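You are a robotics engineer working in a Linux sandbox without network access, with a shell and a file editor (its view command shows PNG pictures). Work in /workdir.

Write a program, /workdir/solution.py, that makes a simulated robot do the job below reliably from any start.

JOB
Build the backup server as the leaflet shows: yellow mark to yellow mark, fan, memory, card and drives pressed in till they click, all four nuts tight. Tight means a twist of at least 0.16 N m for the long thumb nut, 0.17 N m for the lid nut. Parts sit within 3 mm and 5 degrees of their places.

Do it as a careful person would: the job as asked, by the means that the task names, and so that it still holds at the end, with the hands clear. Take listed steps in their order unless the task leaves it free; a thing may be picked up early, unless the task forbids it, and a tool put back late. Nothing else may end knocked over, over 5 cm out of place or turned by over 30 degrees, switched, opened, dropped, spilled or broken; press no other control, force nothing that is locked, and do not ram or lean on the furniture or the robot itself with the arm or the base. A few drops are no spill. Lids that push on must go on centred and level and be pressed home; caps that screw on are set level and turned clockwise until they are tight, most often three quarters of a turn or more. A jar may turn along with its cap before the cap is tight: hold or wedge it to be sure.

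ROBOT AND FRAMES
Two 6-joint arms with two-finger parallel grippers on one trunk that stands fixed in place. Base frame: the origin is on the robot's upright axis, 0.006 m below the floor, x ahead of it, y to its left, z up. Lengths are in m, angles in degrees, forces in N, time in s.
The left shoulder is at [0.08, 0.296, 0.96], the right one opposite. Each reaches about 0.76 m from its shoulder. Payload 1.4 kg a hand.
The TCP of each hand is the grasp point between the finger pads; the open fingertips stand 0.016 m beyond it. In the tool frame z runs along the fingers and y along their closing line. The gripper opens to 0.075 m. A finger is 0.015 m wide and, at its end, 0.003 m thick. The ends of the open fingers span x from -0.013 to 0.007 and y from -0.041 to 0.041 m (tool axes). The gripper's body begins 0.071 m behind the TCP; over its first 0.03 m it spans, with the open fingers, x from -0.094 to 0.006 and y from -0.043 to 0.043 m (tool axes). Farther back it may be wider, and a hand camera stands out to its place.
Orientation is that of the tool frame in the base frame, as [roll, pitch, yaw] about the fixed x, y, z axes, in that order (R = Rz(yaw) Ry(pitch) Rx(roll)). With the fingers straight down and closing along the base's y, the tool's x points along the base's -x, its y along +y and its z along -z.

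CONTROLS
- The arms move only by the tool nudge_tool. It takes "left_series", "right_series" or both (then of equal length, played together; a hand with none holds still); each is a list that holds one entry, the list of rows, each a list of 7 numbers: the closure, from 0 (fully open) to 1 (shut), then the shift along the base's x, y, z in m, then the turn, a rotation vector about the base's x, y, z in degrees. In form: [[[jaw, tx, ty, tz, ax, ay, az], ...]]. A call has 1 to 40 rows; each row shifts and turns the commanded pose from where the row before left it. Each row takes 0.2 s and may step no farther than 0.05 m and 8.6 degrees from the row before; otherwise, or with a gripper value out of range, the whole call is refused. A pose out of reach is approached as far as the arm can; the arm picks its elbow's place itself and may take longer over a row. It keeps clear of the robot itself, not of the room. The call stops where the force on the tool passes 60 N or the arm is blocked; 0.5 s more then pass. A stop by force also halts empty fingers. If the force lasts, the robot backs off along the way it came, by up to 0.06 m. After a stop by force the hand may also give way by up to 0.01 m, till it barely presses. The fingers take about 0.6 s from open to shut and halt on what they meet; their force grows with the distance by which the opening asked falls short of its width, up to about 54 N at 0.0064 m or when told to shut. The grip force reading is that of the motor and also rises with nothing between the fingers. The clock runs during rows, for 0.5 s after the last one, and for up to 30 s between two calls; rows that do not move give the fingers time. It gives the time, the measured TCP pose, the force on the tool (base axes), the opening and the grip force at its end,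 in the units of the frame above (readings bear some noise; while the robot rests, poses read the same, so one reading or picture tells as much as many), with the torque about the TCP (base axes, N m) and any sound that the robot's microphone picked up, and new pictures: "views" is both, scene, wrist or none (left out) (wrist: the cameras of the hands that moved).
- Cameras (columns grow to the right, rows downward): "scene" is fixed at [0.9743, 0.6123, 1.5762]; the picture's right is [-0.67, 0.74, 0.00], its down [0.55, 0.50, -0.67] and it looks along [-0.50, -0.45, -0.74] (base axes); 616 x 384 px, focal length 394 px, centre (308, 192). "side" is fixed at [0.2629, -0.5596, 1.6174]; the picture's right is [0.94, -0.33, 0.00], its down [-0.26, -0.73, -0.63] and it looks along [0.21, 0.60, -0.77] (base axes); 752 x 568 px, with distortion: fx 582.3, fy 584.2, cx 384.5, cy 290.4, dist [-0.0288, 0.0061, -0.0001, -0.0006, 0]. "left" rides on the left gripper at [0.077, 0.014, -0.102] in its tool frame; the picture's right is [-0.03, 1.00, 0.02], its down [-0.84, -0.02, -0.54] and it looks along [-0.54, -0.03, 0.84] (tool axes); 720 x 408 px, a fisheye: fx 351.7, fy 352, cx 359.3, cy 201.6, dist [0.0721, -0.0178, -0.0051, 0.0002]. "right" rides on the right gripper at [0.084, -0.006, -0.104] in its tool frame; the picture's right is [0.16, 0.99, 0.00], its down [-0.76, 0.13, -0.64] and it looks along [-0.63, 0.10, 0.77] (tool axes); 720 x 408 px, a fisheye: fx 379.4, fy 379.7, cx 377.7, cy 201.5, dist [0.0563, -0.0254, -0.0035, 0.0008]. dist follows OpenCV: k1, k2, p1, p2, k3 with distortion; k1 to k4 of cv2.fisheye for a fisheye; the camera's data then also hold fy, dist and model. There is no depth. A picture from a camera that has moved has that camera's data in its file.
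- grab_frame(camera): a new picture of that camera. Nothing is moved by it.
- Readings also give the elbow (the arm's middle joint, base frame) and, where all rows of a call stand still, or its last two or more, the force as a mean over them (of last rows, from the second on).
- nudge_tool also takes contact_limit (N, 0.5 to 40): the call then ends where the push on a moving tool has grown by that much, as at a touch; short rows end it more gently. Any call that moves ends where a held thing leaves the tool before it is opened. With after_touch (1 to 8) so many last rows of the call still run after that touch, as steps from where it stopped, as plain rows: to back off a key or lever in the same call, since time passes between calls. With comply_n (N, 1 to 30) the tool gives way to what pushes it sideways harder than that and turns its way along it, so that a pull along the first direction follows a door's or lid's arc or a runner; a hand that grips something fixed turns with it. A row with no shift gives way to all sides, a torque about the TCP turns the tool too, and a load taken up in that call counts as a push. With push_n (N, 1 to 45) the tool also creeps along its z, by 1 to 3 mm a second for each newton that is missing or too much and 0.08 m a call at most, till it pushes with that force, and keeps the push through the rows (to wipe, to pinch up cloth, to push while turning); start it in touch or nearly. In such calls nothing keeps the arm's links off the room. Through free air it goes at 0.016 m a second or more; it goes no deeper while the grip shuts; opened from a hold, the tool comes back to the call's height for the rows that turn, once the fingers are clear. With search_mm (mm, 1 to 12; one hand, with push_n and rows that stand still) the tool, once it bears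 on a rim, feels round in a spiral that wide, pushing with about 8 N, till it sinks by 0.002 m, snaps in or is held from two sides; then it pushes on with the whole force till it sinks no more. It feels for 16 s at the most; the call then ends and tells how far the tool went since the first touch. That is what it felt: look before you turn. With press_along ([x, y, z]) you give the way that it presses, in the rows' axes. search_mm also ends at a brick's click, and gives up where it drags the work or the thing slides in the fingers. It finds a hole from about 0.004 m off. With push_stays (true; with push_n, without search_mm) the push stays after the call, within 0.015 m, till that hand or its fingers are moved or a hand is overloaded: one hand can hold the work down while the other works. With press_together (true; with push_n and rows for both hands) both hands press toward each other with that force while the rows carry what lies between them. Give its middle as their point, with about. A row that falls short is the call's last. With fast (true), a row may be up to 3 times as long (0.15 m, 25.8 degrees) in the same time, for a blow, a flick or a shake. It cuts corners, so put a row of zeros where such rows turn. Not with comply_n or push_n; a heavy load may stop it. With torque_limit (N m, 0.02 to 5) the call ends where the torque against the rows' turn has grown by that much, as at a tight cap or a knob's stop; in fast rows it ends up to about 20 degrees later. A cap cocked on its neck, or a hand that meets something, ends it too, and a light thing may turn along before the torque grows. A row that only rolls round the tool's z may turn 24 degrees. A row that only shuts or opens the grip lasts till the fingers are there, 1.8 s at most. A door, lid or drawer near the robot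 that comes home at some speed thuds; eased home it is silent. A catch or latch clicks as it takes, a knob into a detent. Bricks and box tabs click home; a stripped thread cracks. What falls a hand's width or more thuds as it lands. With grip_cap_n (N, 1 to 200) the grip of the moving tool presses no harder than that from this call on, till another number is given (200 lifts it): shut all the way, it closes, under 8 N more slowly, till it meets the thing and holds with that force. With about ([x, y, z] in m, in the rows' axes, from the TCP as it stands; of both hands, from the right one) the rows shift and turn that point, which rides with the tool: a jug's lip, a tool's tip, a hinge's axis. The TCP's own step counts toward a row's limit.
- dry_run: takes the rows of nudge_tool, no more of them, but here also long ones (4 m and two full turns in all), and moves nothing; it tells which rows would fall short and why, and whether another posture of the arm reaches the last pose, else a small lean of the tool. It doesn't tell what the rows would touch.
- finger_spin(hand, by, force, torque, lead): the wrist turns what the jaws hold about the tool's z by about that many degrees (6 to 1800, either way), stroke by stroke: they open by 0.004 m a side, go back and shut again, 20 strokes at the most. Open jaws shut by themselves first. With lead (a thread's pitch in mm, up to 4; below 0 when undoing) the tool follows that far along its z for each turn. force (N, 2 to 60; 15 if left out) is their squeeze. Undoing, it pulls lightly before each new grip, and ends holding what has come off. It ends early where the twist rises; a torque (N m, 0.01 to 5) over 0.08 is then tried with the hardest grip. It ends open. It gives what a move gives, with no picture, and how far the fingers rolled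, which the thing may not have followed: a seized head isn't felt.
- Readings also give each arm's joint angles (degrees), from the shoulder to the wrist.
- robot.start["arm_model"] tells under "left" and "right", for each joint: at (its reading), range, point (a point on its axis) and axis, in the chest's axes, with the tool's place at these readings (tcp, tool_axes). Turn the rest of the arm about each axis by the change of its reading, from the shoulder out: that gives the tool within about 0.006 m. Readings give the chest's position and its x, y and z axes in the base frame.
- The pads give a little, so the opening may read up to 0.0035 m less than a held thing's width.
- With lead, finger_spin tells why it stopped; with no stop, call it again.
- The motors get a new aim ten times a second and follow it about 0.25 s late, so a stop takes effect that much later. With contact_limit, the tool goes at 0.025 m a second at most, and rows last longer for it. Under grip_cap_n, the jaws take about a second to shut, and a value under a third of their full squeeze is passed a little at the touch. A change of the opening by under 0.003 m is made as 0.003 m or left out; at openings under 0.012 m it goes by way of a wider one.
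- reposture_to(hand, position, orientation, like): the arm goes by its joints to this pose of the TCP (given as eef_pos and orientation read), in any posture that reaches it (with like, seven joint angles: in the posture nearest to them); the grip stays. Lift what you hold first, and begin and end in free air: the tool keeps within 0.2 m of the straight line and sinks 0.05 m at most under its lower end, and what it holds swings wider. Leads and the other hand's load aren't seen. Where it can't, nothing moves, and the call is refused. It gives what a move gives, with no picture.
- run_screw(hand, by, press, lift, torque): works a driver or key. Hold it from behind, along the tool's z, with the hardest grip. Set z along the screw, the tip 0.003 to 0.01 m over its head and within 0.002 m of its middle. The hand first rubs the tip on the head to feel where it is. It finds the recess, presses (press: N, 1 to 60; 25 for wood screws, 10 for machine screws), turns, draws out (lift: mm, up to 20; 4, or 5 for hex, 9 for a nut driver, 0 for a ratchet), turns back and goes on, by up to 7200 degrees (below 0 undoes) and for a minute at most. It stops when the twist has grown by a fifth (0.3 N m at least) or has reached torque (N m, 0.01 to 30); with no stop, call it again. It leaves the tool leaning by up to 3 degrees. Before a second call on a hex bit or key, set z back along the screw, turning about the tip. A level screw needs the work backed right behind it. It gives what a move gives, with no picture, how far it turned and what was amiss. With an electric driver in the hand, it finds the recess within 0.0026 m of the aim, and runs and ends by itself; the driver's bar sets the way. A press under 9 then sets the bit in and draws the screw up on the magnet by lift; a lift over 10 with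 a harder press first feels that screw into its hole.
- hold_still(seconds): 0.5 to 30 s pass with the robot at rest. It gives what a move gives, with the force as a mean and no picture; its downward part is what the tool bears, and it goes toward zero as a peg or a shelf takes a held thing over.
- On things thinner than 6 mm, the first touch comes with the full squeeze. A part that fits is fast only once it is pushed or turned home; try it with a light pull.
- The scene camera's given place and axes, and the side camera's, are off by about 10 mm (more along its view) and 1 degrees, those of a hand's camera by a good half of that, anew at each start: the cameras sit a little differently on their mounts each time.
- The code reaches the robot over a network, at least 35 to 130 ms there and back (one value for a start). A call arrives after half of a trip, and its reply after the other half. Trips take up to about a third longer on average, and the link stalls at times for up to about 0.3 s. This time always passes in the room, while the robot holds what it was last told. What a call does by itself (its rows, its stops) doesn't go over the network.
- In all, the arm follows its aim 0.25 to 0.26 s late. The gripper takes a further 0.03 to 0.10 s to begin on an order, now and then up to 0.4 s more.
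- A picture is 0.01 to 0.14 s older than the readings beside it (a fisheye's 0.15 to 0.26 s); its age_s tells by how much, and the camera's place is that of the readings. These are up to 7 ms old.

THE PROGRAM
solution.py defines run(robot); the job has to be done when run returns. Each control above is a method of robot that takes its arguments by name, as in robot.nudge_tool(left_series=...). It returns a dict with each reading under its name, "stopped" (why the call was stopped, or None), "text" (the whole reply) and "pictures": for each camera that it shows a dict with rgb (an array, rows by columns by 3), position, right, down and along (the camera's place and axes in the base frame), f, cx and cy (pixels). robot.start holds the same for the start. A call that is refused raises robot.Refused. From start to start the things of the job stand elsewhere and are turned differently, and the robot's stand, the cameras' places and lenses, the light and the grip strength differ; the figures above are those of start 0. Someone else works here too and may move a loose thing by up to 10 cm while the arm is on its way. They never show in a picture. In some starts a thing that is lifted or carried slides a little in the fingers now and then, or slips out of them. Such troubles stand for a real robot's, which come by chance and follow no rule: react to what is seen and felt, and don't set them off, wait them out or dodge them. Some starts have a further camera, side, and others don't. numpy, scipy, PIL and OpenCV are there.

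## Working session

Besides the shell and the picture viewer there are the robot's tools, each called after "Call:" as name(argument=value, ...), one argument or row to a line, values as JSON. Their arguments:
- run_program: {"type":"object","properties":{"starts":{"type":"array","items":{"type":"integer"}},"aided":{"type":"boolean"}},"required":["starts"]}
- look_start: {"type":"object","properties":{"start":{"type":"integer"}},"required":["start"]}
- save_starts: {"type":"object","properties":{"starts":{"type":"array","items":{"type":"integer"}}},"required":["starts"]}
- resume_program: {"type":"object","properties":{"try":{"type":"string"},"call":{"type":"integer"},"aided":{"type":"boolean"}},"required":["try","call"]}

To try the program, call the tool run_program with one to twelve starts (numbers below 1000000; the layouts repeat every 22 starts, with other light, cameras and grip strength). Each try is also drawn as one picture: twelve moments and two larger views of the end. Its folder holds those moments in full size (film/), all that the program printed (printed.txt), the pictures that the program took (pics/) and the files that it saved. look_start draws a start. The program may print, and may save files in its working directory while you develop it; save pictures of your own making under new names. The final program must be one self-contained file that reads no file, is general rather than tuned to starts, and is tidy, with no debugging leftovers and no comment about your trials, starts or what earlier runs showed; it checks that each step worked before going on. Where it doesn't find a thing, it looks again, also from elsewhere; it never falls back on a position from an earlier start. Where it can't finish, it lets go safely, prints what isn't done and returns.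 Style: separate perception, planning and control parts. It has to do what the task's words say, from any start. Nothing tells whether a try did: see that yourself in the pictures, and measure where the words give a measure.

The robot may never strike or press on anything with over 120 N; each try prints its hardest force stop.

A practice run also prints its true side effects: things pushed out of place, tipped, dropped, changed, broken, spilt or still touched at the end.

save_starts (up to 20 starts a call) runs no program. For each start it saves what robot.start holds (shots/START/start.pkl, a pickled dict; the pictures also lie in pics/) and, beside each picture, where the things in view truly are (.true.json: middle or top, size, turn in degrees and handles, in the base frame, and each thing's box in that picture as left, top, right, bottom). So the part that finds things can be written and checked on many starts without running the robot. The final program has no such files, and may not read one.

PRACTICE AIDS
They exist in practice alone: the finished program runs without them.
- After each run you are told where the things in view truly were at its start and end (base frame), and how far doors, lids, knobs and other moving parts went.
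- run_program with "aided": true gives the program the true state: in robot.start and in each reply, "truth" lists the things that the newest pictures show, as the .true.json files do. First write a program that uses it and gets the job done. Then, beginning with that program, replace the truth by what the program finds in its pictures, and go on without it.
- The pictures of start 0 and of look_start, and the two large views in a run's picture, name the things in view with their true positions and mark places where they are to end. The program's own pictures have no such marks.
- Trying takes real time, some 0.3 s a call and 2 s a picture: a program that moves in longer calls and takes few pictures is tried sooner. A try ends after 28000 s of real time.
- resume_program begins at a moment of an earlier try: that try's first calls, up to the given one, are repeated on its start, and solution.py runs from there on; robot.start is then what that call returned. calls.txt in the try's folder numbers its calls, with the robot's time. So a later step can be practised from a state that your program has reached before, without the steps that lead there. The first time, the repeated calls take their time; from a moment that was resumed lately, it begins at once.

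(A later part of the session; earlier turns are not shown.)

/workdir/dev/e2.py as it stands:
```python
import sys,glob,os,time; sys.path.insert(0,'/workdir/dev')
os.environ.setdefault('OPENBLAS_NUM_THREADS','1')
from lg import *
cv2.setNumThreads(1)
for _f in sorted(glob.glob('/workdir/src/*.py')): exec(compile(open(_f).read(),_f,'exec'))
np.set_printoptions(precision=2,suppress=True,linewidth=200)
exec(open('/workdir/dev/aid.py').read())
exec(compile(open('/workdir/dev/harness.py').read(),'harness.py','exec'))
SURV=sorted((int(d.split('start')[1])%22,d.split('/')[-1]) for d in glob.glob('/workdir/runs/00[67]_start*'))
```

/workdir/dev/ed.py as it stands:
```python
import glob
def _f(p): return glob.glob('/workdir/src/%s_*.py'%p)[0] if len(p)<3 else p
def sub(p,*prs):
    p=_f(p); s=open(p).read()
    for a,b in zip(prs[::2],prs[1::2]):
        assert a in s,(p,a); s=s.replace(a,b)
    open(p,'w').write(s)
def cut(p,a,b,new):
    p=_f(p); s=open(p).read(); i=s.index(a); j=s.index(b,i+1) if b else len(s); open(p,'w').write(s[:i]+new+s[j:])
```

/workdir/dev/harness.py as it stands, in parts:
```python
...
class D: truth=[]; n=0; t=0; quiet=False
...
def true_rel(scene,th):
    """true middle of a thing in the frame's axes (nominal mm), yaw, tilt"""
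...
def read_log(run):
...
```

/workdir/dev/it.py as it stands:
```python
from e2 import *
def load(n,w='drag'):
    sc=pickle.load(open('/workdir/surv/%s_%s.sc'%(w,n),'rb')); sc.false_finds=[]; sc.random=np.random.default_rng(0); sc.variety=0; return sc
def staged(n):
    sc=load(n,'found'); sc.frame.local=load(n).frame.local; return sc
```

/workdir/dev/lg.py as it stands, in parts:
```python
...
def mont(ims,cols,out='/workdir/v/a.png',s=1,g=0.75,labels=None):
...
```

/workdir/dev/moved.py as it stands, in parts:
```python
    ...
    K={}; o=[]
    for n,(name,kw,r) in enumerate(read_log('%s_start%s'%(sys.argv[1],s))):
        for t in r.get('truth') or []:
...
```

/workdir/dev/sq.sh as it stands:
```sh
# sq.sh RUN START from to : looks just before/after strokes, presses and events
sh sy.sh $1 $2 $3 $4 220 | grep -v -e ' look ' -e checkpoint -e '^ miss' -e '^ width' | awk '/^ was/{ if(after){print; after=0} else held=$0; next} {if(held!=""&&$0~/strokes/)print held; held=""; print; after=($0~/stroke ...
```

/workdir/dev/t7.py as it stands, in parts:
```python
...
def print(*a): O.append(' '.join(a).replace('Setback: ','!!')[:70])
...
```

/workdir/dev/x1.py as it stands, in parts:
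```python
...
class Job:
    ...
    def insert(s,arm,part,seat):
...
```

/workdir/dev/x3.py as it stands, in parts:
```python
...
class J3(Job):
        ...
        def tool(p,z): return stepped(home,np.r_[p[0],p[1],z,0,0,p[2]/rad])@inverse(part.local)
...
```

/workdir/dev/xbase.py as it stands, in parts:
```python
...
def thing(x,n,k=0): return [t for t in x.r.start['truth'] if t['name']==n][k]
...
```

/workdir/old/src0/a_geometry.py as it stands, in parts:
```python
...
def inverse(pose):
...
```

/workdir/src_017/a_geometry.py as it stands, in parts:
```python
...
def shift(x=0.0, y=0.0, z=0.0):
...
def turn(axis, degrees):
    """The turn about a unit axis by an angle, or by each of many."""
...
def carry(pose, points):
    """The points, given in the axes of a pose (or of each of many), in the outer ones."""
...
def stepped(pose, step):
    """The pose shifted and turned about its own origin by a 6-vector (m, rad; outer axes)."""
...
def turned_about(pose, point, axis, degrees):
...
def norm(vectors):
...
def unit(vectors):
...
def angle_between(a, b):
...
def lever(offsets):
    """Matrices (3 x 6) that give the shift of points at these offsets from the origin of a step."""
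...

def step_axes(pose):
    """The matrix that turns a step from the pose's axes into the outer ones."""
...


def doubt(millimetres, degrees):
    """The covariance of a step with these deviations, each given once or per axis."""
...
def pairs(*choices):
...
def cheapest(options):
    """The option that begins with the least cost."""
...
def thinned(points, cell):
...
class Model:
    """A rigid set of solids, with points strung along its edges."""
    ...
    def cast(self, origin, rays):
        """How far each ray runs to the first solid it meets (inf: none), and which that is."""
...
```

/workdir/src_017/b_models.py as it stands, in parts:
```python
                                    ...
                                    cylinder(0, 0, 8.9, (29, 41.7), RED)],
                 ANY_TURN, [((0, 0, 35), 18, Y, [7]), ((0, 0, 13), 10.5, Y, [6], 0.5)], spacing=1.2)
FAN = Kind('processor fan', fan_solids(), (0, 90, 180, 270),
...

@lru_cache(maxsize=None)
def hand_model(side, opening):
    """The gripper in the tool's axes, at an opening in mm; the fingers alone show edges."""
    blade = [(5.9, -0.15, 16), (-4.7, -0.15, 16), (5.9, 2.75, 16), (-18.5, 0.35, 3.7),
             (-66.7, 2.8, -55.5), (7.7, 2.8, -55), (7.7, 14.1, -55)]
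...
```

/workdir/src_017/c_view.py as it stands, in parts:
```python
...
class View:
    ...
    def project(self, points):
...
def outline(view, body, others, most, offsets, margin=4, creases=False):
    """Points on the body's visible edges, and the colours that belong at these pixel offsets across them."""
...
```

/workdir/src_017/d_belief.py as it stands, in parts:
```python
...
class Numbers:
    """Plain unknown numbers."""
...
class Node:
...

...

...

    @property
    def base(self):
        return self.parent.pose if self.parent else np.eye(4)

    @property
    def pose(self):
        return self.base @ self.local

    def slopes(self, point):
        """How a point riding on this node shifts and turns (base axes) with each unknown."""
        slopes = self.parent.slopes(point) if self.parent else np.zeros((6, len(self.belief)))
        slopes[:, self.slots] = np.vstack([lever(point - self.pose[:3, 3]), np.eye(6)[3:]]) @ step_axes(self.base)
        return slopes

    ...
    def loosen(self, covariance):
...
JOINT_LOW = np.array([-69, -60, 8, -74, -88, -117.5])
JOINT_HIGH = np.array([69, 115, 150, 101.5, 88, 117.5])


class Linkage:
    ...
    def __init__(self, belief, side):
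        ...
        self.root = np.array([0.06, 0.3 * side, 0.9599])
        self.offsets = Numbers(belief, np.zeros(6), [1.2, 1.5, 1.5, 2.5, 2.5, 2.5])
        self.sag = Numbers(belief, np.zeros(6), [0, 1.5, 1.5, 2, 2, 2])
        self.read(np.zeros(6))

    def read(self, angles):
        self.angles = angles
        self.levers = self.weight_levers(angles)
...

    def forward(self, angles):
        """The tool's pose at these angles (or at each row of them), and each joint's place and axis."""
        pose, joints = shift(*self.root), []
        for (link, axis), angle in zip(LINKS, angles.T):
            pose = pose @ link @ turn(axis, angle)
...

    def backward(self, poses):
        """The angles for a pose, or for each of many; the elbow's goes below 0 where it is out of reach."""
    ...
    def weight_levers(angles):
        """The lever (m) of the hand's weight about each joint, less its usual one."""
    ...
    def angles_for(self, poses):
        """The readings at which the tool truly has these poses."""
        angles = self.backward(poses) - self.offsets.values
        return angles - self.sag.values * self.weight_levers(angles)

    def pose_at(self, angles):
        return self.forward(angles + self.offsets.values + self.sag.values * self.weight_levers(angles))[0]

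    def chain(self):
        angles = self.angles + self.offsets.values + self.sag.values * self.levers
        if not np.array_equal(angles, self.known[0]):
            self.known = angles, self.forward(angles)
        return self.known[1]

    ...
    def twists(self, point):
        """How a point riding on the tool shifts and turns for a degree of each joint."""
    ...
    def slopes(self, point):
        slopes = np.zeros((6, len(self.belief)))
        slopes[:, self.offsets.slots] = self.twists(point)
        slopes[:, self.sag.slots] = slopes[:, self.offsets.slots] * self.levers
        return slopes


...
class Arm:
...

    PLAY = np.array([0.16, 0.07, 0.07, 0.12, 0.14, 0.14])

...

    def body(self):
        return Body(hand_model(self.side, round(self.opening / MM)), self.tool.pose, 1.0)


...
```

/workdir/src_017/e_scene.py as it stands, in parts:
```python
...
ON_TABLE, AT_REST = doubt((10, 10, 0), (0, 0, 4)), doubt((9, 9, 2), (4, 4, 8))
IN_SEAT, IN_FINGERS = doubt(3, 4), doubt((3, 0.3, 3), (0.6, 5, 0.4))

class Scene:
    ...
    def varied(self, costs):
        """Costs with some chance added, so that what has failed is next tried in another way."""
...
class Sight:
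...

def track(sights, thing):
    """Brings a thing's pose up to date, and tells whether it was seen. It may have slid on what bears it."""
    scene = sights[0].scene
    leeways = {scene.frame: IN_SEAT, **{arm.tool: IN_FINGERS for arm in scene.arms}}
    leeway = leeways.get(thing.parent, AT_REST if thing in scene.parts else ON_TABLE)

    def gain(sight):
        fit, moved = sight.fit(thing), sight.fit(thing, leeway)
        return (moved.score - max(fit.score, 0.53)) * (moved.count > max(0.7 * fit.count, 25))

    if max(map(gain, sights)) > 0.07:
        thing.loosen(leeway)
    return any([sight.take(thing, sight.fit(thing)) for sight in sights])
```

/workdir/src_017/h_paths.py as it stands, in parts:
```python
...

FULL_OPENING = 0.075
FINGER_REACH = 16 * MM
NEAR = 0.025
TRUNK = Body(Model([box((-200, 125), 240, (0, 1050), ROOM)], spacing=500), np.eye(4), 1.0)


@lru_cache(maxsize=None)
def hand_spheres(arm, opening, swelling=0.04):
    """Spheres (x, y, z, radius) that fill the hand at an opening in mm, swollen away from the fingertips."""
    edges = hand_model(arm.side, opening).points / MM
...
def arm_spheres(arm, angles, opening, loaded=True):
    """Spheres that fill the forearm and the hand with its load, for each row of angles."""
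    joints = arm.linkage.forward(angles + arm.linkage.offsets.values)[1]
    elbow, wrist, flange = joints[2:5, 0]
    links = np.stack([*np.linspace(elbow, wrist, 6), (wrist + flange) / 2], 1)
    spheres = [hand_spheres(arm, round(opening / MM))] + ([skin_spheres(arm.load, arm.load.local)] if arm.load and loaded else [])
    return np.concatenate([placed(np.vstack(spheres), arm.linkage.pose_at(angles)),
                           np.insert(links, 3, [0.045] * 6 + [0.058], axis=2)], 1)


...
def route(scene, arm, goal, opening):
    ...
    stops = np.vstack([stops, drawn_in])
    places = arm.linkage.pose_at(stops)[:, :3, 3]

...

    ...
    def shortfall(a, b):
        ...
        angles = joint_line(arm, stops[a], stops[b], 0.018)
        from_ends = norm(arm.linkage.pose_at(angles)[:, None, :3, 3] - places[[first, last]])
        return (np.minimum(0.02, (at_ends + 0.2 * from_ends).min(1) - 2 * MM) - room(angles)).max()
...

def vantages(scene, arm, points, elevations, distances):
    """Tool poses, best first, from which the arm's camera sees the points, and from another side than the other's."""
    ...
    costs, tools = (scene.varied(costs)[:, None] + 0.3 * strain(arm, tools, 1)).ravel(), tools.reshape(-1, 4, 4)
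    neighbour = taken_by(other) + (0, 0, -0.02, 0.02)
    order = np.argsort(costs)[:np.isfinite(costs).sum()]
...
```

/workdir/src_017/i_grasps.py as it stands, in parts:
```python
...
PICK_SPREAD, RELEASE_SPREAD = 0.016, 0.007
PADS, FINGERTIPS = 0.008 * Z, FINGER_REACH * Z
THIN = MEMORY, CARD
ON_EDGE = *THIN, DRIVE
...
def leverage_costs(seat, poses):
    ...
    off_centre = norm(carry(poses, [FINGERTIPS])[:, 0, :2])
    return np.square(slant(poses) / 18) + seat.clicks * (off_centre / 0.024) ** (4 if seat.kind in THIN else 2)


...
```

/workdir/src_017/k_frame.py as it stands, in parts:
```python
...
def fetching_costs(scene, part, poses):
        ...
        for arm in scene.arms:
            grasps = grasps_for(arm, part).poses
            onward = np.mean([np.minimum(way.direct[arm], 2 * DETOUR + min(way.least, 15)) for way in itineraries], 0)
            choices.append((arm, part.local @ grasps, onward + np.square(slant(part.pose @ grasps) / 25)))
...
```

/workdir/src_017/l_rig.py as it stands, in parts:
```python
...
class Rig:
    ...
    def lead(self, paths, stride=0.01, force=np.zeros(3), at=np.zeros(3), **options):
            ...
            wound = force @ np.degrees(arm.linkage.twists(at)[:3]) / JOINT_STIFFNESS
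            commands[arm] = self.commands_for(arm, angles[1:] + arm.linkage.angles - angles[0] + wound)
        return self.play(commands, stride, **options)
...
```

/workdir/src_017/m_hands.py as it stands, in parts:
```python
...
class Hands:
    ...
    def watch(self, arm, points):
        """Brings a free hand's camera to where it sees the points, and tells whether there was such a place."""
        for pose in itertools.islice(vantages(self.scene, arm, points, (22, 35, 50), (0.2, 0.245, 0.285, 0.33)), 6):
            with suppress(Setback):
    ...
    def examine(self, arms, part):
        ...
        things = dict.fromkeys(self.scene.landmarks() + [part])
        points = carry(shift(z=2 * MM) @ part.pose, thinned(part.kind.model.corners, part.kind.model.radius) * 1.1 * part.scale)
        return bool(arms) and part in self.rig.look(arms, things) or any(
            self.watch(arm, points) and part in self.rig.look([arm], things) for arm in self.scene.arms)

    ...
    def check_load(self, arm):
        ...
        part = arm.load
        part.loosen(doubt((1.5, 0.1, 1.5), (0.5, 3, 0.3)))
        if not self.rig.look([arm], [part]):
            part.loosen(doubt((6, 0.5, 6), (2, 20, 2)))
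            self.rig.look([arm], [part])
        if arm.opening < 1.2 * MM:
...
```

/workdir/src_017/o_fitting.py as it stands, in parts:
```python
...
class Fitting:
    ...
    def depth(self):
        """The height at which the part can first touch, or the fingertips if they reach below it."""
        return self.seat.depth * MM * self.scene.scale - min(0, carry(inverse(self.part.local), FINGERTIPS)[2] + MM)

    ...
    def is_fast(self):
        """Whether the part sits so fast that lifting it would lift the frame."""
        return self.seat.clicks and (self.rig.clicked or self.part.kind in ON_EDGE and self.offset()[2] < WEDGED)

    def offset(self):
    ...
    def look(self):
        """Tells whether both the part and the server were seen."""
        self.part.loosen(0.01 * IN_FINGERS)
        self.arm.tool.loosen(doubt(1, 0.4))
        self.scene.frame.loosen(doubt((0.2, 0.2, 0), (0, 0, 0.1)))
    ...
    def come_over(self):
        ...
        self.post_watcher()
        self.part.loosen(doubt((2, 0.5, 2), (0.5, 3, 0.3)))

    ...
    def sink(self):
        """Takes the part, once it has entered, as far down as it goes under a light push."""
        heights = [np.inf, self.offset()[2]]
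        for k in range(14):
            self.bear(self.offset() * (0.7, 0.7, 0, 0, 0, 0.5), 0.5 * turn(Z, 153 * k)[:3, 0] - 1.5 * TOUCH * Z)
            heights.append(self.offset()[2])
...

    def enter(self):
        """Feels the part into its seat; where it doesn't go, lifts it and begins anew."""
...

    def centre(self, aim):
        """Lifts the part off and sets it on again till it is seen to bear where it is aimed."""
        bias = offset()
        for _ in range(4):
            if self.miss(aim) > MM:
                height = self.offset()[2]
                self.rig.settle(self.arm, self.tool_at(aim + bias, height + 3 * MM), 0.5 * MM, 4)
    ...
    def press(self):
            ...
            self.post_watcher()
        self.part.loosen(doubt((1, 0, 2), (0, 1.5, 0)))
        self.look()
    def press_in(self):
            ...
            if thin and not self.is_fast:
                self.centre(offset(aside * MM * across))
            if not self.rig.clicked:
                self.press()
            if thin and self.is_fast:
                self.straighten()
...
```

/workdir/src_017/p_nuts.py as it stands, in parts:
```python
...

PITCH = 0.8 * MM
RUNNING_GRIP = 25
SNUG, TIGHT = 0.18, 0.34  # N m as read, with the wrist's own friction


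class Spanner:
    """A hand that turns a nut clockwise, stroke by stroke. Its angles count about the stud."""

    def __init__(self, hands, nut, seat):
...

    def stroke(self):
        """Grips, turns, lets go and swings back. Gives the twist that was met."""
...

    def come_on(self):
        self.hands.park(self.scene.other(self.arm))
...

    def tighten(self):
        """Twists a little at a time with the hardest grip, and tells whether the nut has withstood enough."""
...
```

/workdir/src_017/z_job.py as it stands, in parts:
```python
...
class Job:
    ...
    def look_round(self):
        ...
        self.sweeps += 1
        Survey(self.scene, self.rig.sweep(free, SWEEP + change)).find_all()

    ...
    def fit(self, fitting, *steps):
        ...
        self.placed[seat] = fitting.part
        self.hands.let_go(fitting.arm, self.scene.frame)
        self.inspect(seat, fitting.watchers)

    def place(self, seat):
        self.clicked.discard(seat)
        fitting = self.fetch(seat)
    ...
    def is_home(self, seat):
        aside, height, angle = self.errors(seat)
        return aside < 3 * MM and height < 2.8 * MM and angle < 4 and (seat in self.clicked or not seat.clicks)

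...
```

```bash
cd /workdir/dev; cat > t.py <<'E'
from ed import *
sub('d','''JOINT_HIGH = np.array([69, 115, 150, 101.5, 88, 117.5])
''','''JOINT_HIGH = np.array([69, 115, 150, 101.5, 88, 117.5])
BACKLASH = np.array([0.12, 0.02, 0.02, 0.035, 0.045, 0.03])
''','''        self.offsets = Numbers(belief, np.zeros(6), [1.2, 1.5, 1.5, 2.5, 2.5, 2.5])
        self.sag = Numbers(belief, np.zeros(6), [0, 1.5, 1.5, 2, 2, 2])
        self.read(np.zeros(6))

    def read(self, angles):
''','''        self.tilt = Numbers(belief, [0, -0.8], [0.15, 0.4])
        self.offsets = Numbers(belief, [0, 0.8, 0.3, 0, 0, 0], [1.3, 0.8, 0.8, 2.5, 2, 2.5])
        self.sag = Numbers(belief, [0, 1, 0.8, 4, 4, 0], [0, 1, 1.5, 1.2, 1.8, 1])
        self.angles = self.slack = np.zeros(6)
        self.read(self.angles)

    def read(self, angles):
        self.slack = np.clip(self.slack + self.angles - angles, -BACKLASH, BACKLASH)
''','''    def forward(self, angles):
        """The tool's pose at these angles (or at each row of them), and each joint's place and axis."""
        pose, joints = shift(*self.root), []
''','''    @property
    def mount(self):
        """How the whole arm is tilted about its root."""
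        return stepped(shift(*self.root), np.radians([0, 0, 0, *self.tilt.values, 0])) @ shift(*-self.root)

    def forward(self, angles, mount=np.eye(4)):
        """The tool's pose at these angles (or at each row of them), and each joint's place and axis."""
        pose, joints = mount @ shift(*self.root), []
''','angles = self.backward(poses) - self.offsets.values','angles = self.backward(inverse(self.mount) @ poses) - self.offsets.values',
'''    def pose_at(self, angles):
        return self.forward(angles + self.offsets.values + self.sag.values * self.weight_levers(angles))[0]

    def chain(self):
        angles = self.angles + self.offsets.values + self.sag.values * self.levers
        if not np.array_equal(angles, self.known[0]):
            self.known = angles, self.forward(angles)
''','''    def truly(self, angles):
        """The tool's true pose at these readings, and each joint's place and axis."""
        return self.forward(angles + self.offsets.values + self.sag.values * self.weight_levers(angles), self.mount)

    def chain(self):
        if self.known[0] is not self.offsets.values:
            self.known = self.offsets.values, self.truly(self.angles + self.slack)
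''','''        slopes[:, self.offsets.slots] = self.twists(point)
''','''        slopes[:, self.tilt.slots] = np.radians(swung(point - self.root)[:, 3:5])
        slopes[:, self.offsets.slots] = self.twists(point)
''','np.vstack([lever(point - self.pose[:3, 3]), np.eye(6)[3:]]) @','swung(point - self.pose[:3, 3]) @',
'PLAY = np.array([0.16, 0.07','PLAY = np.array([0.11, 0.07',
'''    def body(self):
        return Body(hand_model''','''    def slip(self, covariance):
        """The doubt of the load's pose when it may have slid and swung that much between the pads."""
        about_pads = swung(self.load.local[:3, 3] - PADS)
        return about_pads @ covariance @ about_pads.T

    def body(self):
        return Body(hand_model''')
sub('a','''def step_axes(pose):''','''def swung(offset):
    """The matrix that turns a step about one point into the same step about a point at this offset."""
    return np.vstack([lever(offset), np.eye(6)[3:]])


def step_axes(pose):''')
sub('b','((0, 0, 13), 10.5, Y, [6], 0.5)','((0, 0, 15.5), 10.5, Y, [5], 0.5)','''

@lru_cache(maxsize=None)
def hand_model''','''
FULL_OPENING = 0.075
FINGER_REACH = 16 * MM
PADS, FINGERTIPS = 0.008 * Z, FINGER_REACH * Z
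BLADE_CORNERS = np.array([(5.9, 0, 16), (-4.7, 0, 16), (-18.5, 0, 3.7)]) * MM


@lru_cache(maxsize=None)
def hand_model''')
sub('i','PADS, FINGERTIPS = 0.008 * Z, FINGER_REACH * Z\n','',
'''    return np.square(slant(poses) / 18) + seat.clicks * (off_centre / 0.024) ** (4 if seat.kind in THIN else 2)
''','''    below_rim = np.maximum(seat.depth - carry(poses, BLADE_CORNERS)[..., 2].min(1) / MM, 0)
    pressing = (off_centre / 0.024) ** (4 if seat.kind in THIN else 2) + np.square(below_rim)
    return np.square(slant(poses) / 18) + seat.clicks * pressing
''')
sub('h','''FULL_OPENING = 0.075
FINGER_REACH = 16 * MM
''','','TRUNK = Body(Model([box((-200, 125), 240, (0, 1050), ROOM)], spacing=500), np.eye(4), 1.0)',
'''TRUNK = box((-200, 125), 240, (0, 1050), ROOM)
LEFT_WALL = box((-200, 900), (680, 800), (0, 1500), ROOM)
OFF_LIMITS = Body(Model([TRUNK, LEFT_WALL], spacing=500), np.eye(4), 1.0)''','[TRUNK]','[OFF_LIMITS]',
'''    joints = arm.linkage.forward(angles + arm.linkage.offsets.values)[1]
''','''    poses, joints = arm.linkage.truly(angles)
''','(wrist + flange) / 2], 1)','(wrist + flange) / 2, flange - 0.07 * joints[4, 1]], 1)',
'''    return np.concatenate([placed(np.vstack(spheres), arm.linkage.pose_at(angles)),
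                           np.insert(links, 3, [0.045] * 6 + [0.058], axis=2)], 1)''',
'''    return np.hstack([placed(np.vstack(spheres), poses), np.insert(links, 3, [0.045] * 6 + [0.058, 0.042], axis=2)])''',
'pose_at(stops)','truly(stops)[0]','pose_at(angles)[:, None','truly(angles)[0][:, None')
sub('i','[TRUNK]','[OFF_LIMITS]'); sub('j','[TRUNK]','[OFF_LIMITS]')
cut('h','def vantages',"    neighbour = taken_by(other) + (0",'''def outposts(thing):
    """A few points just outside a thing's corners."""
    model = thing.kind.model
    corners = thinned(model.corners, model.radius / 2) * thing.scale
    return carry(shift(z=2 * MM) @ thing.pose, corners + 2 * MM * unit(corners - model.middle * Z) * (1, 1, 0))


def vantages(scene, arm, points):
    """Tool poses, best first, from which the arm's camera sees the points and the server, from another side than the other's."""
    other, middle = scene.other(arm), points.mean(0)
    bearings = turn(Z, range(0, 360, 20))[:, None] @ turn(Y, (112, 125, 140)) @ turn(Z, -90)
    eyes = (shift(*middle) @ bearings.reshape(-1, 1, 4, 4) @ [shift(z=-d) for d in (0.2, 0.245, 0.285, 0.33)]).reshape(-1, 4, 4)
    cameras = eyes[:, None] @ (turn(Z, range(0, 360, 30))[:, None] @ turn(X, (-20, -11, -2))).reshape(-1, 4, 4)
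    bodies, to_cameras = scene.bodies(without=[arm.load]), inverse(cameras)

    def seen(point):
        blockers = [body._replace(pose=shift(*-point) @ body.pose) for body in bodies + [other.body()]]
        right, down, _ = np.moveaxis(unit(carry(to_cameras, [point])[..., 0, :]), -1, 0)
        above_fingers = (down > -0.48) & (down < 0.05) & (abs(right) < 0.72)
        return above_fingers & np.isinf(cast(blockers, unit(eyes[:, :3, 3] - point))[0])[:, None]

    shares = [np.mean([seen(point) for point in group], 0) for group in (points, np.vstack(list(map(outposts, scene.landmarks()))))]
    alike = eyes[:, :3, 2] @ unit(middle - other.camera.pose[:3, 3])
    costs = scene.varied(2 * np.square(alike) + 15 * norm(eyes[:, :3, 3] - middle))[:, None]
    tools = cameras.reshape(-1, 4, 4) @ inverse(arm.camera.local)
    costs = (costs - 2 * np.log(shares[0] + 0.05) - 1.5 * np.log(shares[1] + 0.05)).ravel() + 0.3 * strain(arm, tools, 1)
''')
sub('m','vantages(self.scene, arm, points, (22, 35, 50), (0.2, 0.245, 0.285, 0.33))','vantages(self.scene, arm, points)',
'''        points = carry(shift(z=2 * MM) @ part.pose, thinned(part.kind.model.corners, part.kind.model.radius) * 1.1 * part.scale)
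''','','self.watch(arm, points) and part in','self.watch(arm, outposts(part)) and part in',
'''        part.loosen(doubt((1.5, 0.1, 1.5), (0.5, 3, 0.3)))
        if not self.rig.look([arm], [part]):
            part.loosen(doubt((6, 0.5, 6), (2, 20, 2)))
''','''        part.loosen(arm.slip(doubt((1.5, 0.1, 1.5), (0.5, 3, 0.3))))
        if not self.rig.look([arm], [part]):
            part.loosen(arm.slip(doubt((6, 0.5, 6), (2, 20, 2))))
''')
cut('e','def track(',None,'''def track(sights, thing):
    """Brings a thing's pose up to date, and tells whether it was seen. It may have slid on what bears it, seldom far."""
    scene = sights[0].scene
    usual = {scene.frame: IN_SEAT, **{arm.tool: arm.slip(IN_FINGERS) for arm in scene.arms if arm.load}}
    usual = usual.get(thing.parent, AT_REST if thing in scene.parts else ON_TABLE)
    gains = [(0.07, 0 * usual)]
    for sight in sights:
        fit = sight.fit(thing)
        for leeway, toll in [(usual, 0), (10 * usual, 0.05)][:1 + any(arm.load is thing for arm in scene.arms)]:
            if fit.score + toll < 0.93:
                moved = sight.fit(thing, leeway)
                gains.append(((moved.score - max(fit.score, 0.53) - toll) * (moved.count > max(0.7 * fit.count, 25)), leeway))
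    thing.loosen(max(gains, key=lambda gain: gain[0])[1])
    fits = [sight.fit(thing) for sight in sights]
    first, *others = sorted(range(len(sights)), key=lambda k: -fits[k].score * min(fits[k].count, 60))
    return any([sights[first].take(thing, fits[first])] + [sights[k].take(thing, sights[k].fit(thing)) for k in others])
''')
sub('l','''            commands[arm] = self.commands_for(arm, angles[1:] + arm.linkage.angles - angles[0] + wound)''',
'''            turns = angles[1:] - angles[0]
            idle = (arm.linkage.slack + np.sign(turns) * BACKLASH) * np.minimum(abs(turns) / BACKLASH, 1)
            commands[arm] = self.commands_for(arm, arm.linkage.angles + turns + idle + wound)''')
sub('k','''            grasps = grasps_for(arm, part).poses
            onward''','''            grasps = grasps_all_round(arm, part).poses
            onward''')
sub('o','carry(inverse(self.part.local), FINGERTIPS)[2] + MM)','carry(inverse(self.part.local), BLADE_CORNERS)[:, 2].min() + MM)',
'''        return self.seat.clicks and (self.rig.clicked or self.part.kind in ON_EDGE and self.offset()[2] < WEDGED)
''','''        return self.seat.clicks and (self.rig.clicked or self.part.kind in ON_EDGE and self.is_below(WEDGED, 7 * MM))

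    def is_below(self, height, play):
        return self.offset()[2] < height and norm(self.offset()[:2]) < play
''','self.part.loosen(0.01 * IN_FINGERS)\n        self.arm.tool.loosen(doubt(1, 0.4))','self.part.loosen(self.arm.slip(0.01 * IN_FINGERS))\n        self.arm.tool.loosen(doubt((1, 1, 1.6), 0.4))',
'self.part.loosen(doubt((2, 0.5, 2), (0.5, 3, 0.3)))','self.part.loosen(self.arm.slip(doubt((2, 0.5, 2), (0.5, 3, 0.3))))',
'''        heights = [np.inf, self.offset()[2]]
''','''        heights, push = [np.inf, self.offset()[2]], (2.6 if self.part.kind in THIN else 1.5) * TOUCH
''','- 1.5 * TOUCH * Z)','- push * Z)')
cut('o','    def enter(self)','    def centre','''    def feel(self, low_enough):
        """Rubs the part about on the mouth of its seat, looking now and then, and tells whether it has gone in."""
        play = (4 if self.part.kind in ON_EDGE else 2.2) * MM
        for first in 0, 6, 12:
            self.rub([offset(), *star_strokes(first, 6, self.radius)], self.entered)
            if self.is_below(self.entered, 6 * MM) or self.part.kind in THIN and self.is_below(self.depth, 2 * MM):
                self.sink()
            self.look()
            if self.is_fast or self.is_below(low_enough, play):
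                return True
            if not self.is_below(np.inf, 6 * MM) or self.is_below(self.entered, np.inf):
                break
        return False

    def enter(self):
        """Gets the part into its seat; where it doesn't go, lifts it and begins anew. A slot's mouth may be tight."""
        for attempt in range(4):
            self.land()
            if self.feel(self.entered + 0.5 * MM * attempt * (self.part.kind in THIN)):
                return
            self.rig.lead({self.arm: [shift(z=self.depth + 0.014 - self.offset()[2]) @ self.arm.tool.pose]}, 0.005)
        raise Setback(f'the {self.part.kind.name} does not go into its seat')

''')
sub('o','''        bias = offset()
        for _ in range(4):
            if self.miss(aim) > MM:
''','''        bias, along = offset(), offset(unit(np.array(self.seat.slot)))
        for _ in range(4):
            aim = aim * (1 - along) + along * self.offset() * self.is_below(self.entered, 4 * MM)
            if self.miss(aim) > MM:
''','it is seen to bear where it is aimed."""','it is seen to bear where it is aimed, across its slot."""',
'''                self.centre(offset(aside * MM * across))
''','''                self.centre(offset(aside * MM * across))
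                if not self.is_below(self.depth + 0.3 * MM, 4 * MM):
                    break
''')
cut('p','PITCH =','\n\nclass Spanner','''PITCH = 0.8 * MM
RUNNING_GRIP = 25
# Twists in N m as read, with the wrist's own friction: where a nut begins to resist, what it has to
# withstand bout after bout while the fingers slip round it, and what it has to withstand but once.
SNUG, FIRM, TIGHT = 0.16, 0.22, 0.36
''')
cut('p','    def tighten(self)',None,'''    def bout(self):
        """Twists a little at a time with the hardest grip, while the nut is neither loose nor tight. Gives the twist met."""
        self.grip(FULL_GRIP)
        met = []
        for angle in np.unique(np.minimum((3, 5, 8, 12, 20, 30, 45, 60), np.ptp(self.angles))):
            met.append(self.twist(self.angles[:1] - angle))
            if sum(met[-2:]) > 2 * TIGHT or len(met) > 3 and max(met[-2:]) < SNUG:
                break
        self.swing_back(self.angles[0] - np.linspace(angle, 0, 3))
        return np.mean(met[-2:])

    def run_down(self):
        """Turns the nut till it is tight, or has had many more turns than its stud calls for."""
        self.come_on()
        snug, bouts, tight = self.height < 3 * MM, [], False
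        for _ in range(30 + int(2 * self.seat.depth * MM / PITCH * 360 / np.ptp(self.angles))):
            bouts = bouts + [self.bout()] if snug else []
            snug = (max(bouts[-2:]) if snug else self.stroke()) > SNUG
            tight = bool(bouts) and (bouts[-1] > TIGHT or len(bouts) > 6 and np.mean(bouts[-5:]) > FIRM or len(bouts) > 15)
            if tight:
                break
        self.hands.withdraw(self.arm)
        return tight
''')
cut('p','    def stroke(self)','    def come_on','''    def swing_back(self, angles):
        self.rig.open(self.arm, self.hold.width + PICK_SPREAD)
        self.rig.lead({self.arm: self.tool_at(angles)}, 0.04, fast=True)
        self.rig.settle(self.arm, self.tool_at(self.angles[0]), 1.5 * MM, 2)

    def stroke(self):
        """Grips lightly, turns as far as the hand can, and lets go. Gives the twist that was met."""
        self.grip(RUNNING_GRIP)
        met = self.twist(self.angles[1:], fast=True)
        self.height -= 0.8 * PITCH * np.ptp(self.angles) / 360
        self.swing_back(self.angles[::-1])
        return met

''')
sub('z','''        self.hands.let_go(fitting.arm, self.scene.frame)
''','''        self.hands.let_go(fitting.arm, self.scene.frame)
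        if seat.kind in (PROCESSOR, SINK, LID):
            lying = stepped(fitting.twin, np.clip(fitting.offset(), -0.02, 0.02) * (1, 1, 0, 0, 0, 1))
            fitting.part.put(self.scene.frame, self.scene.seat_pose(seat) @ lying, doubt((1.5, 1.5, 0.7), (0.4, 0.4, 1.5)))
''','''        return aside < 3 * MM and height < 2.8 * MM and angle < 4 and (seat in self.clicked or not seat.clicks)''',
'''        return aside < 3 * MM and height < 2.8 * MM and (angle < 4 or seat.kind.round) and (seat in self.clicked) == seat.clicks''',
'self.rig.sweep(free, SWEEP + change)','self.rig.sweep(free, np.maximum(SWEEP + change, (-40, 0, 0, -90, -90, -180)))')
E
python t.py; grep -n 'TRUNK\|pose_at' ../src/*.py t7.py it.py harness.py aid.py ac.py | cut -c1-120; sh sq.sh 017 71 162 380 | cut -c1-140 | grep -v vantage | head -24
```

```text
../src/h_paths.py:12:TRUNK = box((-200, 125), 240, (0, 1050), ROOM)
../src/h_paths.py:14:OFF_LIMITS = Body(Model([TRUNK, LEFT_WALL], spacing=500), np.eye(4), 1.0)
* set down #162 [0.41 -0.14 0.76] off [0. -1. 2.] (2, 86, 88)
* pick #162 nut r(lean 40 off 4 wedge 0) slant 46
 in hand [2.1 -0.1 2. -0.6 1.6 0.5]
 z14.3 est [-0.3 0.6 13.9 -0.5 -0.3 -0.1] true [-1.6 3.3 16.3 -179. 4.]
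 strokes 22 z 8.9 9.0 9.4 9.1 9.6 9.8 10.5 9.9 10.3 10.6 9.7 10.1 10.0 10.2 9.9 9.9 10.4 9.9 6.3 4.4 4.0 4.0
 z4. est [2.4 -4.8 3.3 -0.9 -1.4 -1.3] true [0.9 -1.3 6.5 -179. 6.]
 z14.7 est [0.1 -0.7 14.6 -0.3 0.3 0.1] true [-1.5 2.4 19.3 -176. 8.]
 strokes 4 z 8.1 7.7 7.3 7.0
 z7. est [-1.8 -1.8 8.9 -0.7 -0.5 -0.9] true [-3.3 1.2 12.4 -177. 8.]
 z13.1 est [-0.4 -0.2 13.3 0. 0.4 0.2] true [-1.6 3.3 18.3 -175. 10.]
 strokes 4 z 7.0 6.8 7.1 6.8
 z6.8 est [-2.5 -1.6 7.7 -0.1 -0.6 -0.3] true [-4.4 2.1 12.4 -175. 11.]
 z13. est [-0.3 -0.8 13.1 -0.9 0.4 0.1] true [-2.7 4.2 19.3 -171. 16.]
 strokes 4 z 0.8 -5.3 -5.4 -5.6
 z-5.6 est [-3.6 -4.2 -3.9 0.2 0.6 0.2] true [-5.3 1. 1.6 -171. 17.]
!! the long thumb nut does not go into its seat.
 z14. est [0.5 0.3 14.5 0.1 0. 0.] true [-1.9 6.3 16.3 -171. 17.]
 strokes 4 z 6.9 -0.1 -0.8 -0.8
 z-0.8 est [-4.2 -2.2 -0.4 0.2 0.3 0.3] true [-6.6 3.8 1.6 -171. 17.]
 z12.9 est [0.6 -0.4 12. -0.1 0. 0.] true [-1.8 5.3 13.4 -171. 17.]
 strokes 5 z 0.2 -0.5 -1.6 -1.6 -1.4
 z-1.4 est [-2.7 -3.6 -1.1 -0.4 -0.3 -0.6] true [-5.5 2.9 1.6 -171. 18.]
 z14.1 est [-0.3 0.7 13.7 0. 0.1 0.1] true [-1.9 6.3 18.3 -171. 18.]
 strokes 5 z 4.0 -3.0 -3.7 -4.2 -3.7
```

```bash
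cd /workdir/dev; cat >> harness.py <<'E'
def scene_at(run,n):
    sc=pickle.load(open('/workdir/runs/%s/sc_%d.pkl'%(run,n),'rb'))
    for a in sc.arms:
        if not hasattr(a.linkage,'tilt'): a.linkage.tilt=Numbers(sc.belief,[0,0],[.01,.01]); a.linkage.slack=np.zeros(6)
    return sc
def looks(run,lo,hi):
    for k,(nm,kw,r) in enumerate(read_log(run)):
        if k>hi: return
        if r.get('truth'): D.truth=r['truth']+[t for t in D.truth if all(o['name']!=t['name'] for o in r['truth'])]
        if k>=lo and os.path.exists('/workdir/runs/%s/sc_%d.pkl'%(run,k)):
            sc=scene_at(run,k); yield k,sc,[Sight(sc,a,r['pictures'][a.name]) for a in sc.arms if a.name in r['pictures']]
def dots(si,things):
    im=np.ascontiguousarray(si.view.rgb).copy()
    for t in things:
        b,*o=si.as_seen([t.body()]+si.scene.bodies(without=[t])[:-1]); e=outline(si.view,b,o+si.hands,700,(1.2,2.5),creases=True)
        for x,y in e.pixels: im[int(round(y)),int(round(x))]=(0,255,0)
    return im
E
cat > hl.py <<'E'
from e2 import *
for a in sys.argv[2:]:
  s,lo,hi,st=map(int,a.split(':'))
  for i,(k,sc,S) in enumerate(looks('%s_start%d'%(sys.argv[1],s),lo,hi)):
    A=[a for a in sc.arms if a.load]
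    if i%st or not A: continue
    p=A[0].load; seat=min((x for x in SEATS if x.kind is p.kind),key=lambda x:norm(sc.seat_pose(x)[:3,3]-p.middle))
    p.loosen(A[0].slip(.01*IN_FINGERS)); A[0].tool.loosen(doubt(1,.4))
    for t in sc.landmarks(): track(S,t)
    f=lambda:' '.join('%s%.2f/%d'%(si.arm.name[0],*si.fit(p)[2::2]) for si in S); b=f(); t0=time.time(); track(S,p); t0=time.time()-t0
    o=inverse(sc.seat_pose(seat)); print(s,k,b,'>',f(),'est',((carry(o,p.middle)-(o@p.pose)[:3,:3]@(p.kind.model.middle*(1,1,0))-p.kind.model.middle*Z*p.scale)*1e3).round(1),'%.0f'%angle_between(p.pose[:3,2],Z),'true',(true_rel(sc,p)-np.r_[seat.place,0,0]).round(1)[[0,1,2,4]],'%.1fs'%t0)
E
python hl.py 017 71:176:330:7 81:999:1031:2 85:1040:1064:2
```

```text
71 176 r0.63/63 > r0.76/72 est [  46.1 -239.9   -3.9] 89 true [  45.6 -239.6   -2.4   87. ] 0.1s
71 219 l0.86/85 r0.93/58 > l0.85/81 r0.81/74 est [ 1.9 -4.4  3.5] 2 true [ 0.9 -1.3  6.5  6. ] 0.2s
71 241 l0.58/95 r0.91/59 > l0.61/96 r0.88/61 est [-2.1  0.7 17.7] 1 true [-3.6  4.1 23.2  9. ] 0.2s
71 263 l0.66/91 r0.79/59 > l0.76/93 r0.87/65 est [ 0.2 -2.2 11.9] 4 true [-2.5  2.3 17.3 13. ] 0.2s
71 288 l0.62/100 r0.91/68 > l0.60/100 r0.91/68 est [ 0.7  0.8 21.5] 0 true [-2.   7.3 23.2 17. ] 0.2s
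71 315 l0.54/100 r0.79/64 > l0.56/96 r0.81/63 est [ 0.7 -0.3 11.6] 0 true [-1.8  5.3 13.4 17. ] 0.2s
81 999 l0.41/258 r0.78/191 > l0.72/254 r0.88/123 est [-0.4  5.4 32.8] 2 true [-1.2  6.3 35.   2. ] 0.3s
81 1005 l0.34/248 r0.76/187 > l0.57/243 r0.83/188 est [-0.   2.9 27.5] 3 true [-0.5  3.  28.7  3. ] 0.3s
81 1015 l0.26/268 r0.80/181 > l0.62/247 r0.89/116 est [-0.7  3.4 28. ] 2 true [-1.4  4.2 29.8  2. ] 0.3s
81 1029 l0.21/217 r0.45/132 > l0.31/236 r0.64/103 est [ 1.  -4.4 34.1] 3 true [ 0.2 -0.2 23.5  9. ] 0.3s
85 1044 l0.24/210 r0.36/227 > l0.24/210 r0.36/227 est [  0.8 -12.5  -4.3] 1 true [ 1.4 -5.5  8.1 22. ] 0.3s
85 1053 l0.17/228 r0.34/245 > l0.17/228 r0.34/245 est [  0.9 -16.8  -5. ] 3 true [  1.6 -10.3   7.2  21. ] 0.3s
85 1062 l0.16/235 r0.32/249 > l0.69/250 r0.47/259 est [  0.6 -10.5   5.8] 23 true [  1.6 -11.2   6.2  23. ] 0.3s
```

```bash
cd /workdir/dev; cat > dv.py <<'E'
# dv.py RUN start:call[:kindword] ... zoomed crops with the belief before the look
from e2 import *
ims=[];L=[]
for a in sys.argv[2:]:
    s,n,*w=a.split(':')
    for k,sc,S in looks('%s_start%s'%(sys.argv[1],s),int(n),int(n)):
        for t in sc.landmarks(): track(S,t)
        P=[t for t in sc.things if t.found and t.kind.name.endswith(w[0].replace('_',' '))] if w else [a.load for a in sc.arms if a.load]
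        for si in S:
            p=min(P,key=lambda t:min(norm(t.middle-a.tool.pose[:3,3]) for a in sc.arms))
            c=carry(inverse(si.arm.camera.pose),p.middle); x,y=si.view.project(c); r=int(np.clip(1.7*360*p.kind.model.radius/norm(c),50,200))
            im=cv2.getRectSubPix(dots(si,[p]),(2*r+1,2*r+1),(float(np.clip(round(x),0,719)),float(np.clip(round(y),0,407)))); ims.append(cv2.resize(im,(300,300),interpolation=cv2.INTER_CUBIC)); L.append(a+si.arm.name[0])
mont(ims,min(len(ims),4),labels=L)
E
python dv.py 017 71:288 85:1044
```

```text
(no output)
```

View /workdir/v/a.png

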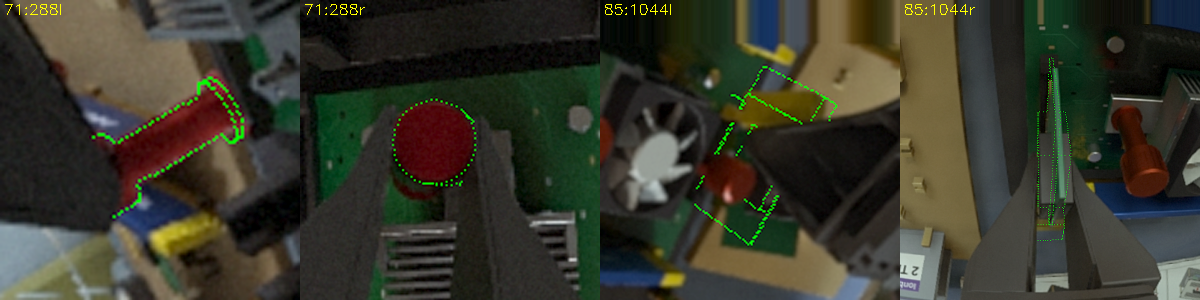

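```bash
cd /workdir/dev; cat > t.py <<'E'
from ed import *
cut('d','    def slip(self','    def body(self):\n        return Body(hand_model','''    def slip(self, share):
        """The doubt of the load's pose after a share of a usual slip between the pads; a round one may also skew."""
        about_pads, skew = swung(self.load.local[:3, 3] - PADS), 4 if self.load.kind.round else 0.6
        return share ** 2 * about_pads @ doubt((3, 0.3, 3), (skew, 5, skew)) @ about_pads.T

''')
sub('e','IN_SEAT, IN_FINGERS = doubt(3, 4), doubt((3, 0.3, 3), (0.6, 5, 0.4))','IN_SEAT = doubt(3, 4)')
cut('e','def track(',None,'''def match(sights, thing, leeway=None):
    """How well a thing can be fitted to the pictures, counting each by how much of it shows."""
    fits = [sight.fit(thing, leeway) for sight in sights]
    return np.average([0.5] + [fit.score for fit in fits], weights=[10] + [min(fit.count, 100) for fit in fits])


def catch_slip(sights, arm):
    """Tries the load slid and swung far between the pads, and keeps that if it looks clearly better."""
    thing, local = arm.load, arm.load.local
    trials = [(-match(sights, thing, arm.slip(1)) - 0.1, local)]
    slips = (0, 0), (0, 0.012), *pairs((-36, -24, -12, 12, 24, 36), [0])
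    for swing, slide in slips if trials[0][0] > -0.85 else []:
        thing.local = shift(*slide * arm.tool.pose[2, :3] * (-1, 0, -1)) @ turned_about(local, PADS, Y, swing)
        trials.append((-match(sights, thing, arm.slip(1.5 if swing else 3)), thing.local))
    thing.local = cheapest([(-0.55, local)] + trials)[1]
    if thing.local is not local:
        thing.loosen(arm.slip(2))


def track(sights, thing):
    """Brings a thing's pose up to date, and tells whether it was seen. It may have slid on what bears it."""
    scene = sights[0].scene
    leeway = IN_SEAT if thing.parent is scene.frame else AT_REST if thing in scene.parts else ON_TABLE
    for arm in scene.arms:
        if arm.load is thing:
            catch_slip(sights, arm)
            leeway = arm.slip(1)
    fits = [(sight.fit(thing, leeway), sight.fit(thing), sight) for sight in sights]
    if any(moved.score > max(fit.score, 0.53) + 0.07 and moved.count > max(0.7 * fit.count, 25) for moved, fit, _ in fits):
        thing.loosen(leeway)
    fits.sort(key=lambda row: -row[0].score * min(row[0].count, 100))
    return any([sight.take(thing, sight.fit(thing)) for *_, sight in fits])
''')
sub('m','arm.slip(doubt((1.5, 0.1, 1.5), (0.5, 3, 0.3)))','arm.slip(0.5)','arm.slip(doubt((6, 0.5, 6), (2, 20, 2)))','arm.slip(3)')
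sub('o','self.arm.slip(0.01 * IN_FINGERS)','self.arm.slip(0.15)','self.arm.slip(doubt((2, 0.5, 2), (0.5, 3, 0.3)))','self.arm.slip(0.7)','doubt((1, 0, 2), (0, 1.5, 0))','self.arm.slip(0.6)')
E
python t.py; sed -i 's/slip(.01\*IN_FINGERS)/slip(.15)/' hl.py; python hl.py 017 71:176:330:7 81:999:1031:2 85:1040:1064:2
```

```text
71 176 r0.66/61 > r0.93/50 est [  45.8 -245.    -7.2] 77 true [  45.6 -239.6   -2.4   87. ] 0.1s
71 219 l0.85/86 r0.82/73 > l0.88/85 r0.77/74 est [ 1.6 -4.2  3.5] 1 true [ 0.9 -1.3  6.5  6. ] 0.2s
71 241 l0.56/96 r0.91/60 > l0.57/98 r0.80/67 est [-2.1  1.3 18.6] 0 true [-3.6  4.1 23.2  9. ] 0.2s
71 263 l0.66/91 r0.86/56 > l0.62/95 r0.60/60 est [-0.6 -0.5 12.6] 2 true [-2.5  2.3 17.3 13. ] 0.6s
71 288 l0.62/100 r0.83/67 > l0.73/104 r0.86/71 est [ 0.2  2.5 21.6] 5 true [-2.   7.3 23.2 17. ] 0.2s
71 315 l0.56/102 r0.77/66 > l0.47/123 r0.88/70 est [-0.2  2.8 11.9] 8 true [-1.8  5.3 13.4 17. ] 0.2s
81 999 l0.41/258 r0.77/192 > l0.72/253 r0.88/123 est [-0.3  5.4 32.7] 2 true [-1.2  6.3 35.   2. ] 0.6s
81 1005 l0.30/249 r0.75/150 > l0.23/247 r0.75/150 est [ 0.6 -1.2 42.3] 3 true [-0.5  3.  28.7  3. ] 0.6s
81 1015 l0.26/262 r0.84/181 > l0.60/248 r0.96/105 est [-0.5  3.2 27.8] 2 true [-1.4  4.2 29.8  2. ] 0.6s
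81 1029 l0.20/212 r0.44/158 > l0.70/234 r0.85/136 est [ 0.5 -0.7 21.6] 9 true [ 0.2 -0.2 23.5  9. ] 0.6s
85 1044 l0.23/210 r0.38/255 > l0.62/220 r0.70/255 est [ 0.5 -4.4  8.1] 22 true [ 1.4 -5.5  8.1 22. ] 0.8s
85 1053 l0.16/228 r0.36/245 > l0.66/218 r0.72/260 est [ 0.8 -9.6  6.7] 20 true [  1.6 -10.3   7.2  21. ] 0.8s
85 1062 l0.22/207 r0.35/256 > l0.72/249 r0.63/249 est [  0.4 -10.1   6.1] 23 true [  1.6 -11.2   6.2  23. ] 0.8s
```

```bash
cd /workdir/dev; python -c "import e2; print('ok')"; grep -n 'def catch_slip\|def slip\|def feel\|def bout\|def outposts' ../src/*.py; grep -E '^(\*|!!)' ../runs/017_start81/say.txt | tail -32 | cut -c1-130
```

```text
ok
../src/d_belief.py:243:    def slip(self, share):
../src/e_scene.py:185:def catch_slip(sights, arm):
../src/h_paths.py:179:def outposts(thing):
../src/o_fitting.py:125:    def feel(self, low_enough):
../src/p_nuts.py:61:    def bout(self):
* survey #1121 scale 0.956
* pick #1121 drive r(lean 20 off 1 wedge 0) slant 37
!! Setback: the fingers do not get round the backup drive.
* pick #1138 drive r(lean 30 off 2 wedge 0) slant 43
* => drive est 0.0 0.1 0.2 true [   0.2   -0.2    1.5 -180.     0. ] click True
* STEP 5 memory module
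* => modul est 0.2 0.3 0.3 true [-1.2 -0.8  1.8  0.   0. ] click True
* STEP 6 memory module
* => modul est 0.3 0.4 1.6 true [-0.  -0.1  1.8  0.   2. ] click True
* STEP 7 network card
* => card est 0.3 0.6 1.4 true [ 0.7 -0.8  1.2  1.   3. ] click True
* slid #1221 board [  0.42  -0.29 -83.95] [  0.51  -0.3  -84.17] off [ 9. 12. -1.]
* STEP 10 server lid
* pick #1221 lid l(lean 10 off 2 wedge 0) slant 10
* => lid est 1.2 -1.2 0.5 true [  -1.2   -0.9    1.  -180.     0. ] click False
* STEP 11 lid nut
* pick #1257 nut l(lean 40 off 4 wedge 0) slant 40
!! Setback: the lid nut is no longer where it was.
* survey #1281 scale 0.956 nut:None
* pick #1281 nut l(lean 10 off 1 wedge 0) slant 12
* set down #1309 [ 0.32 -0.02  0.84] off [3. 1. 0.] (3, 1, 0)
* survey #1327 scale 0.956 nut:(46, 0, 0)
* pick #1327 nut r(lean 0 off 0 wedge 0) slant 1
* => nut est 0.3 1.7 2.6 true [-1.   0.7  4.1 89.   0. ] click False
* => nut est 0.2 -1.4 0.3 true [-0.   0.6 -0.1 41.   0. ] click False
* STEP 12 lid nut
!! Setback: no lid nut was within reach.
!! Setback: no lid nut was within reach.
* survey #1439 scale 0.956 nut:(44, 0, 0)
!! Setback: no lid nut was within reach.
!! Setback: no lid nut was within reach.
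!! Not done: lid nut.
```

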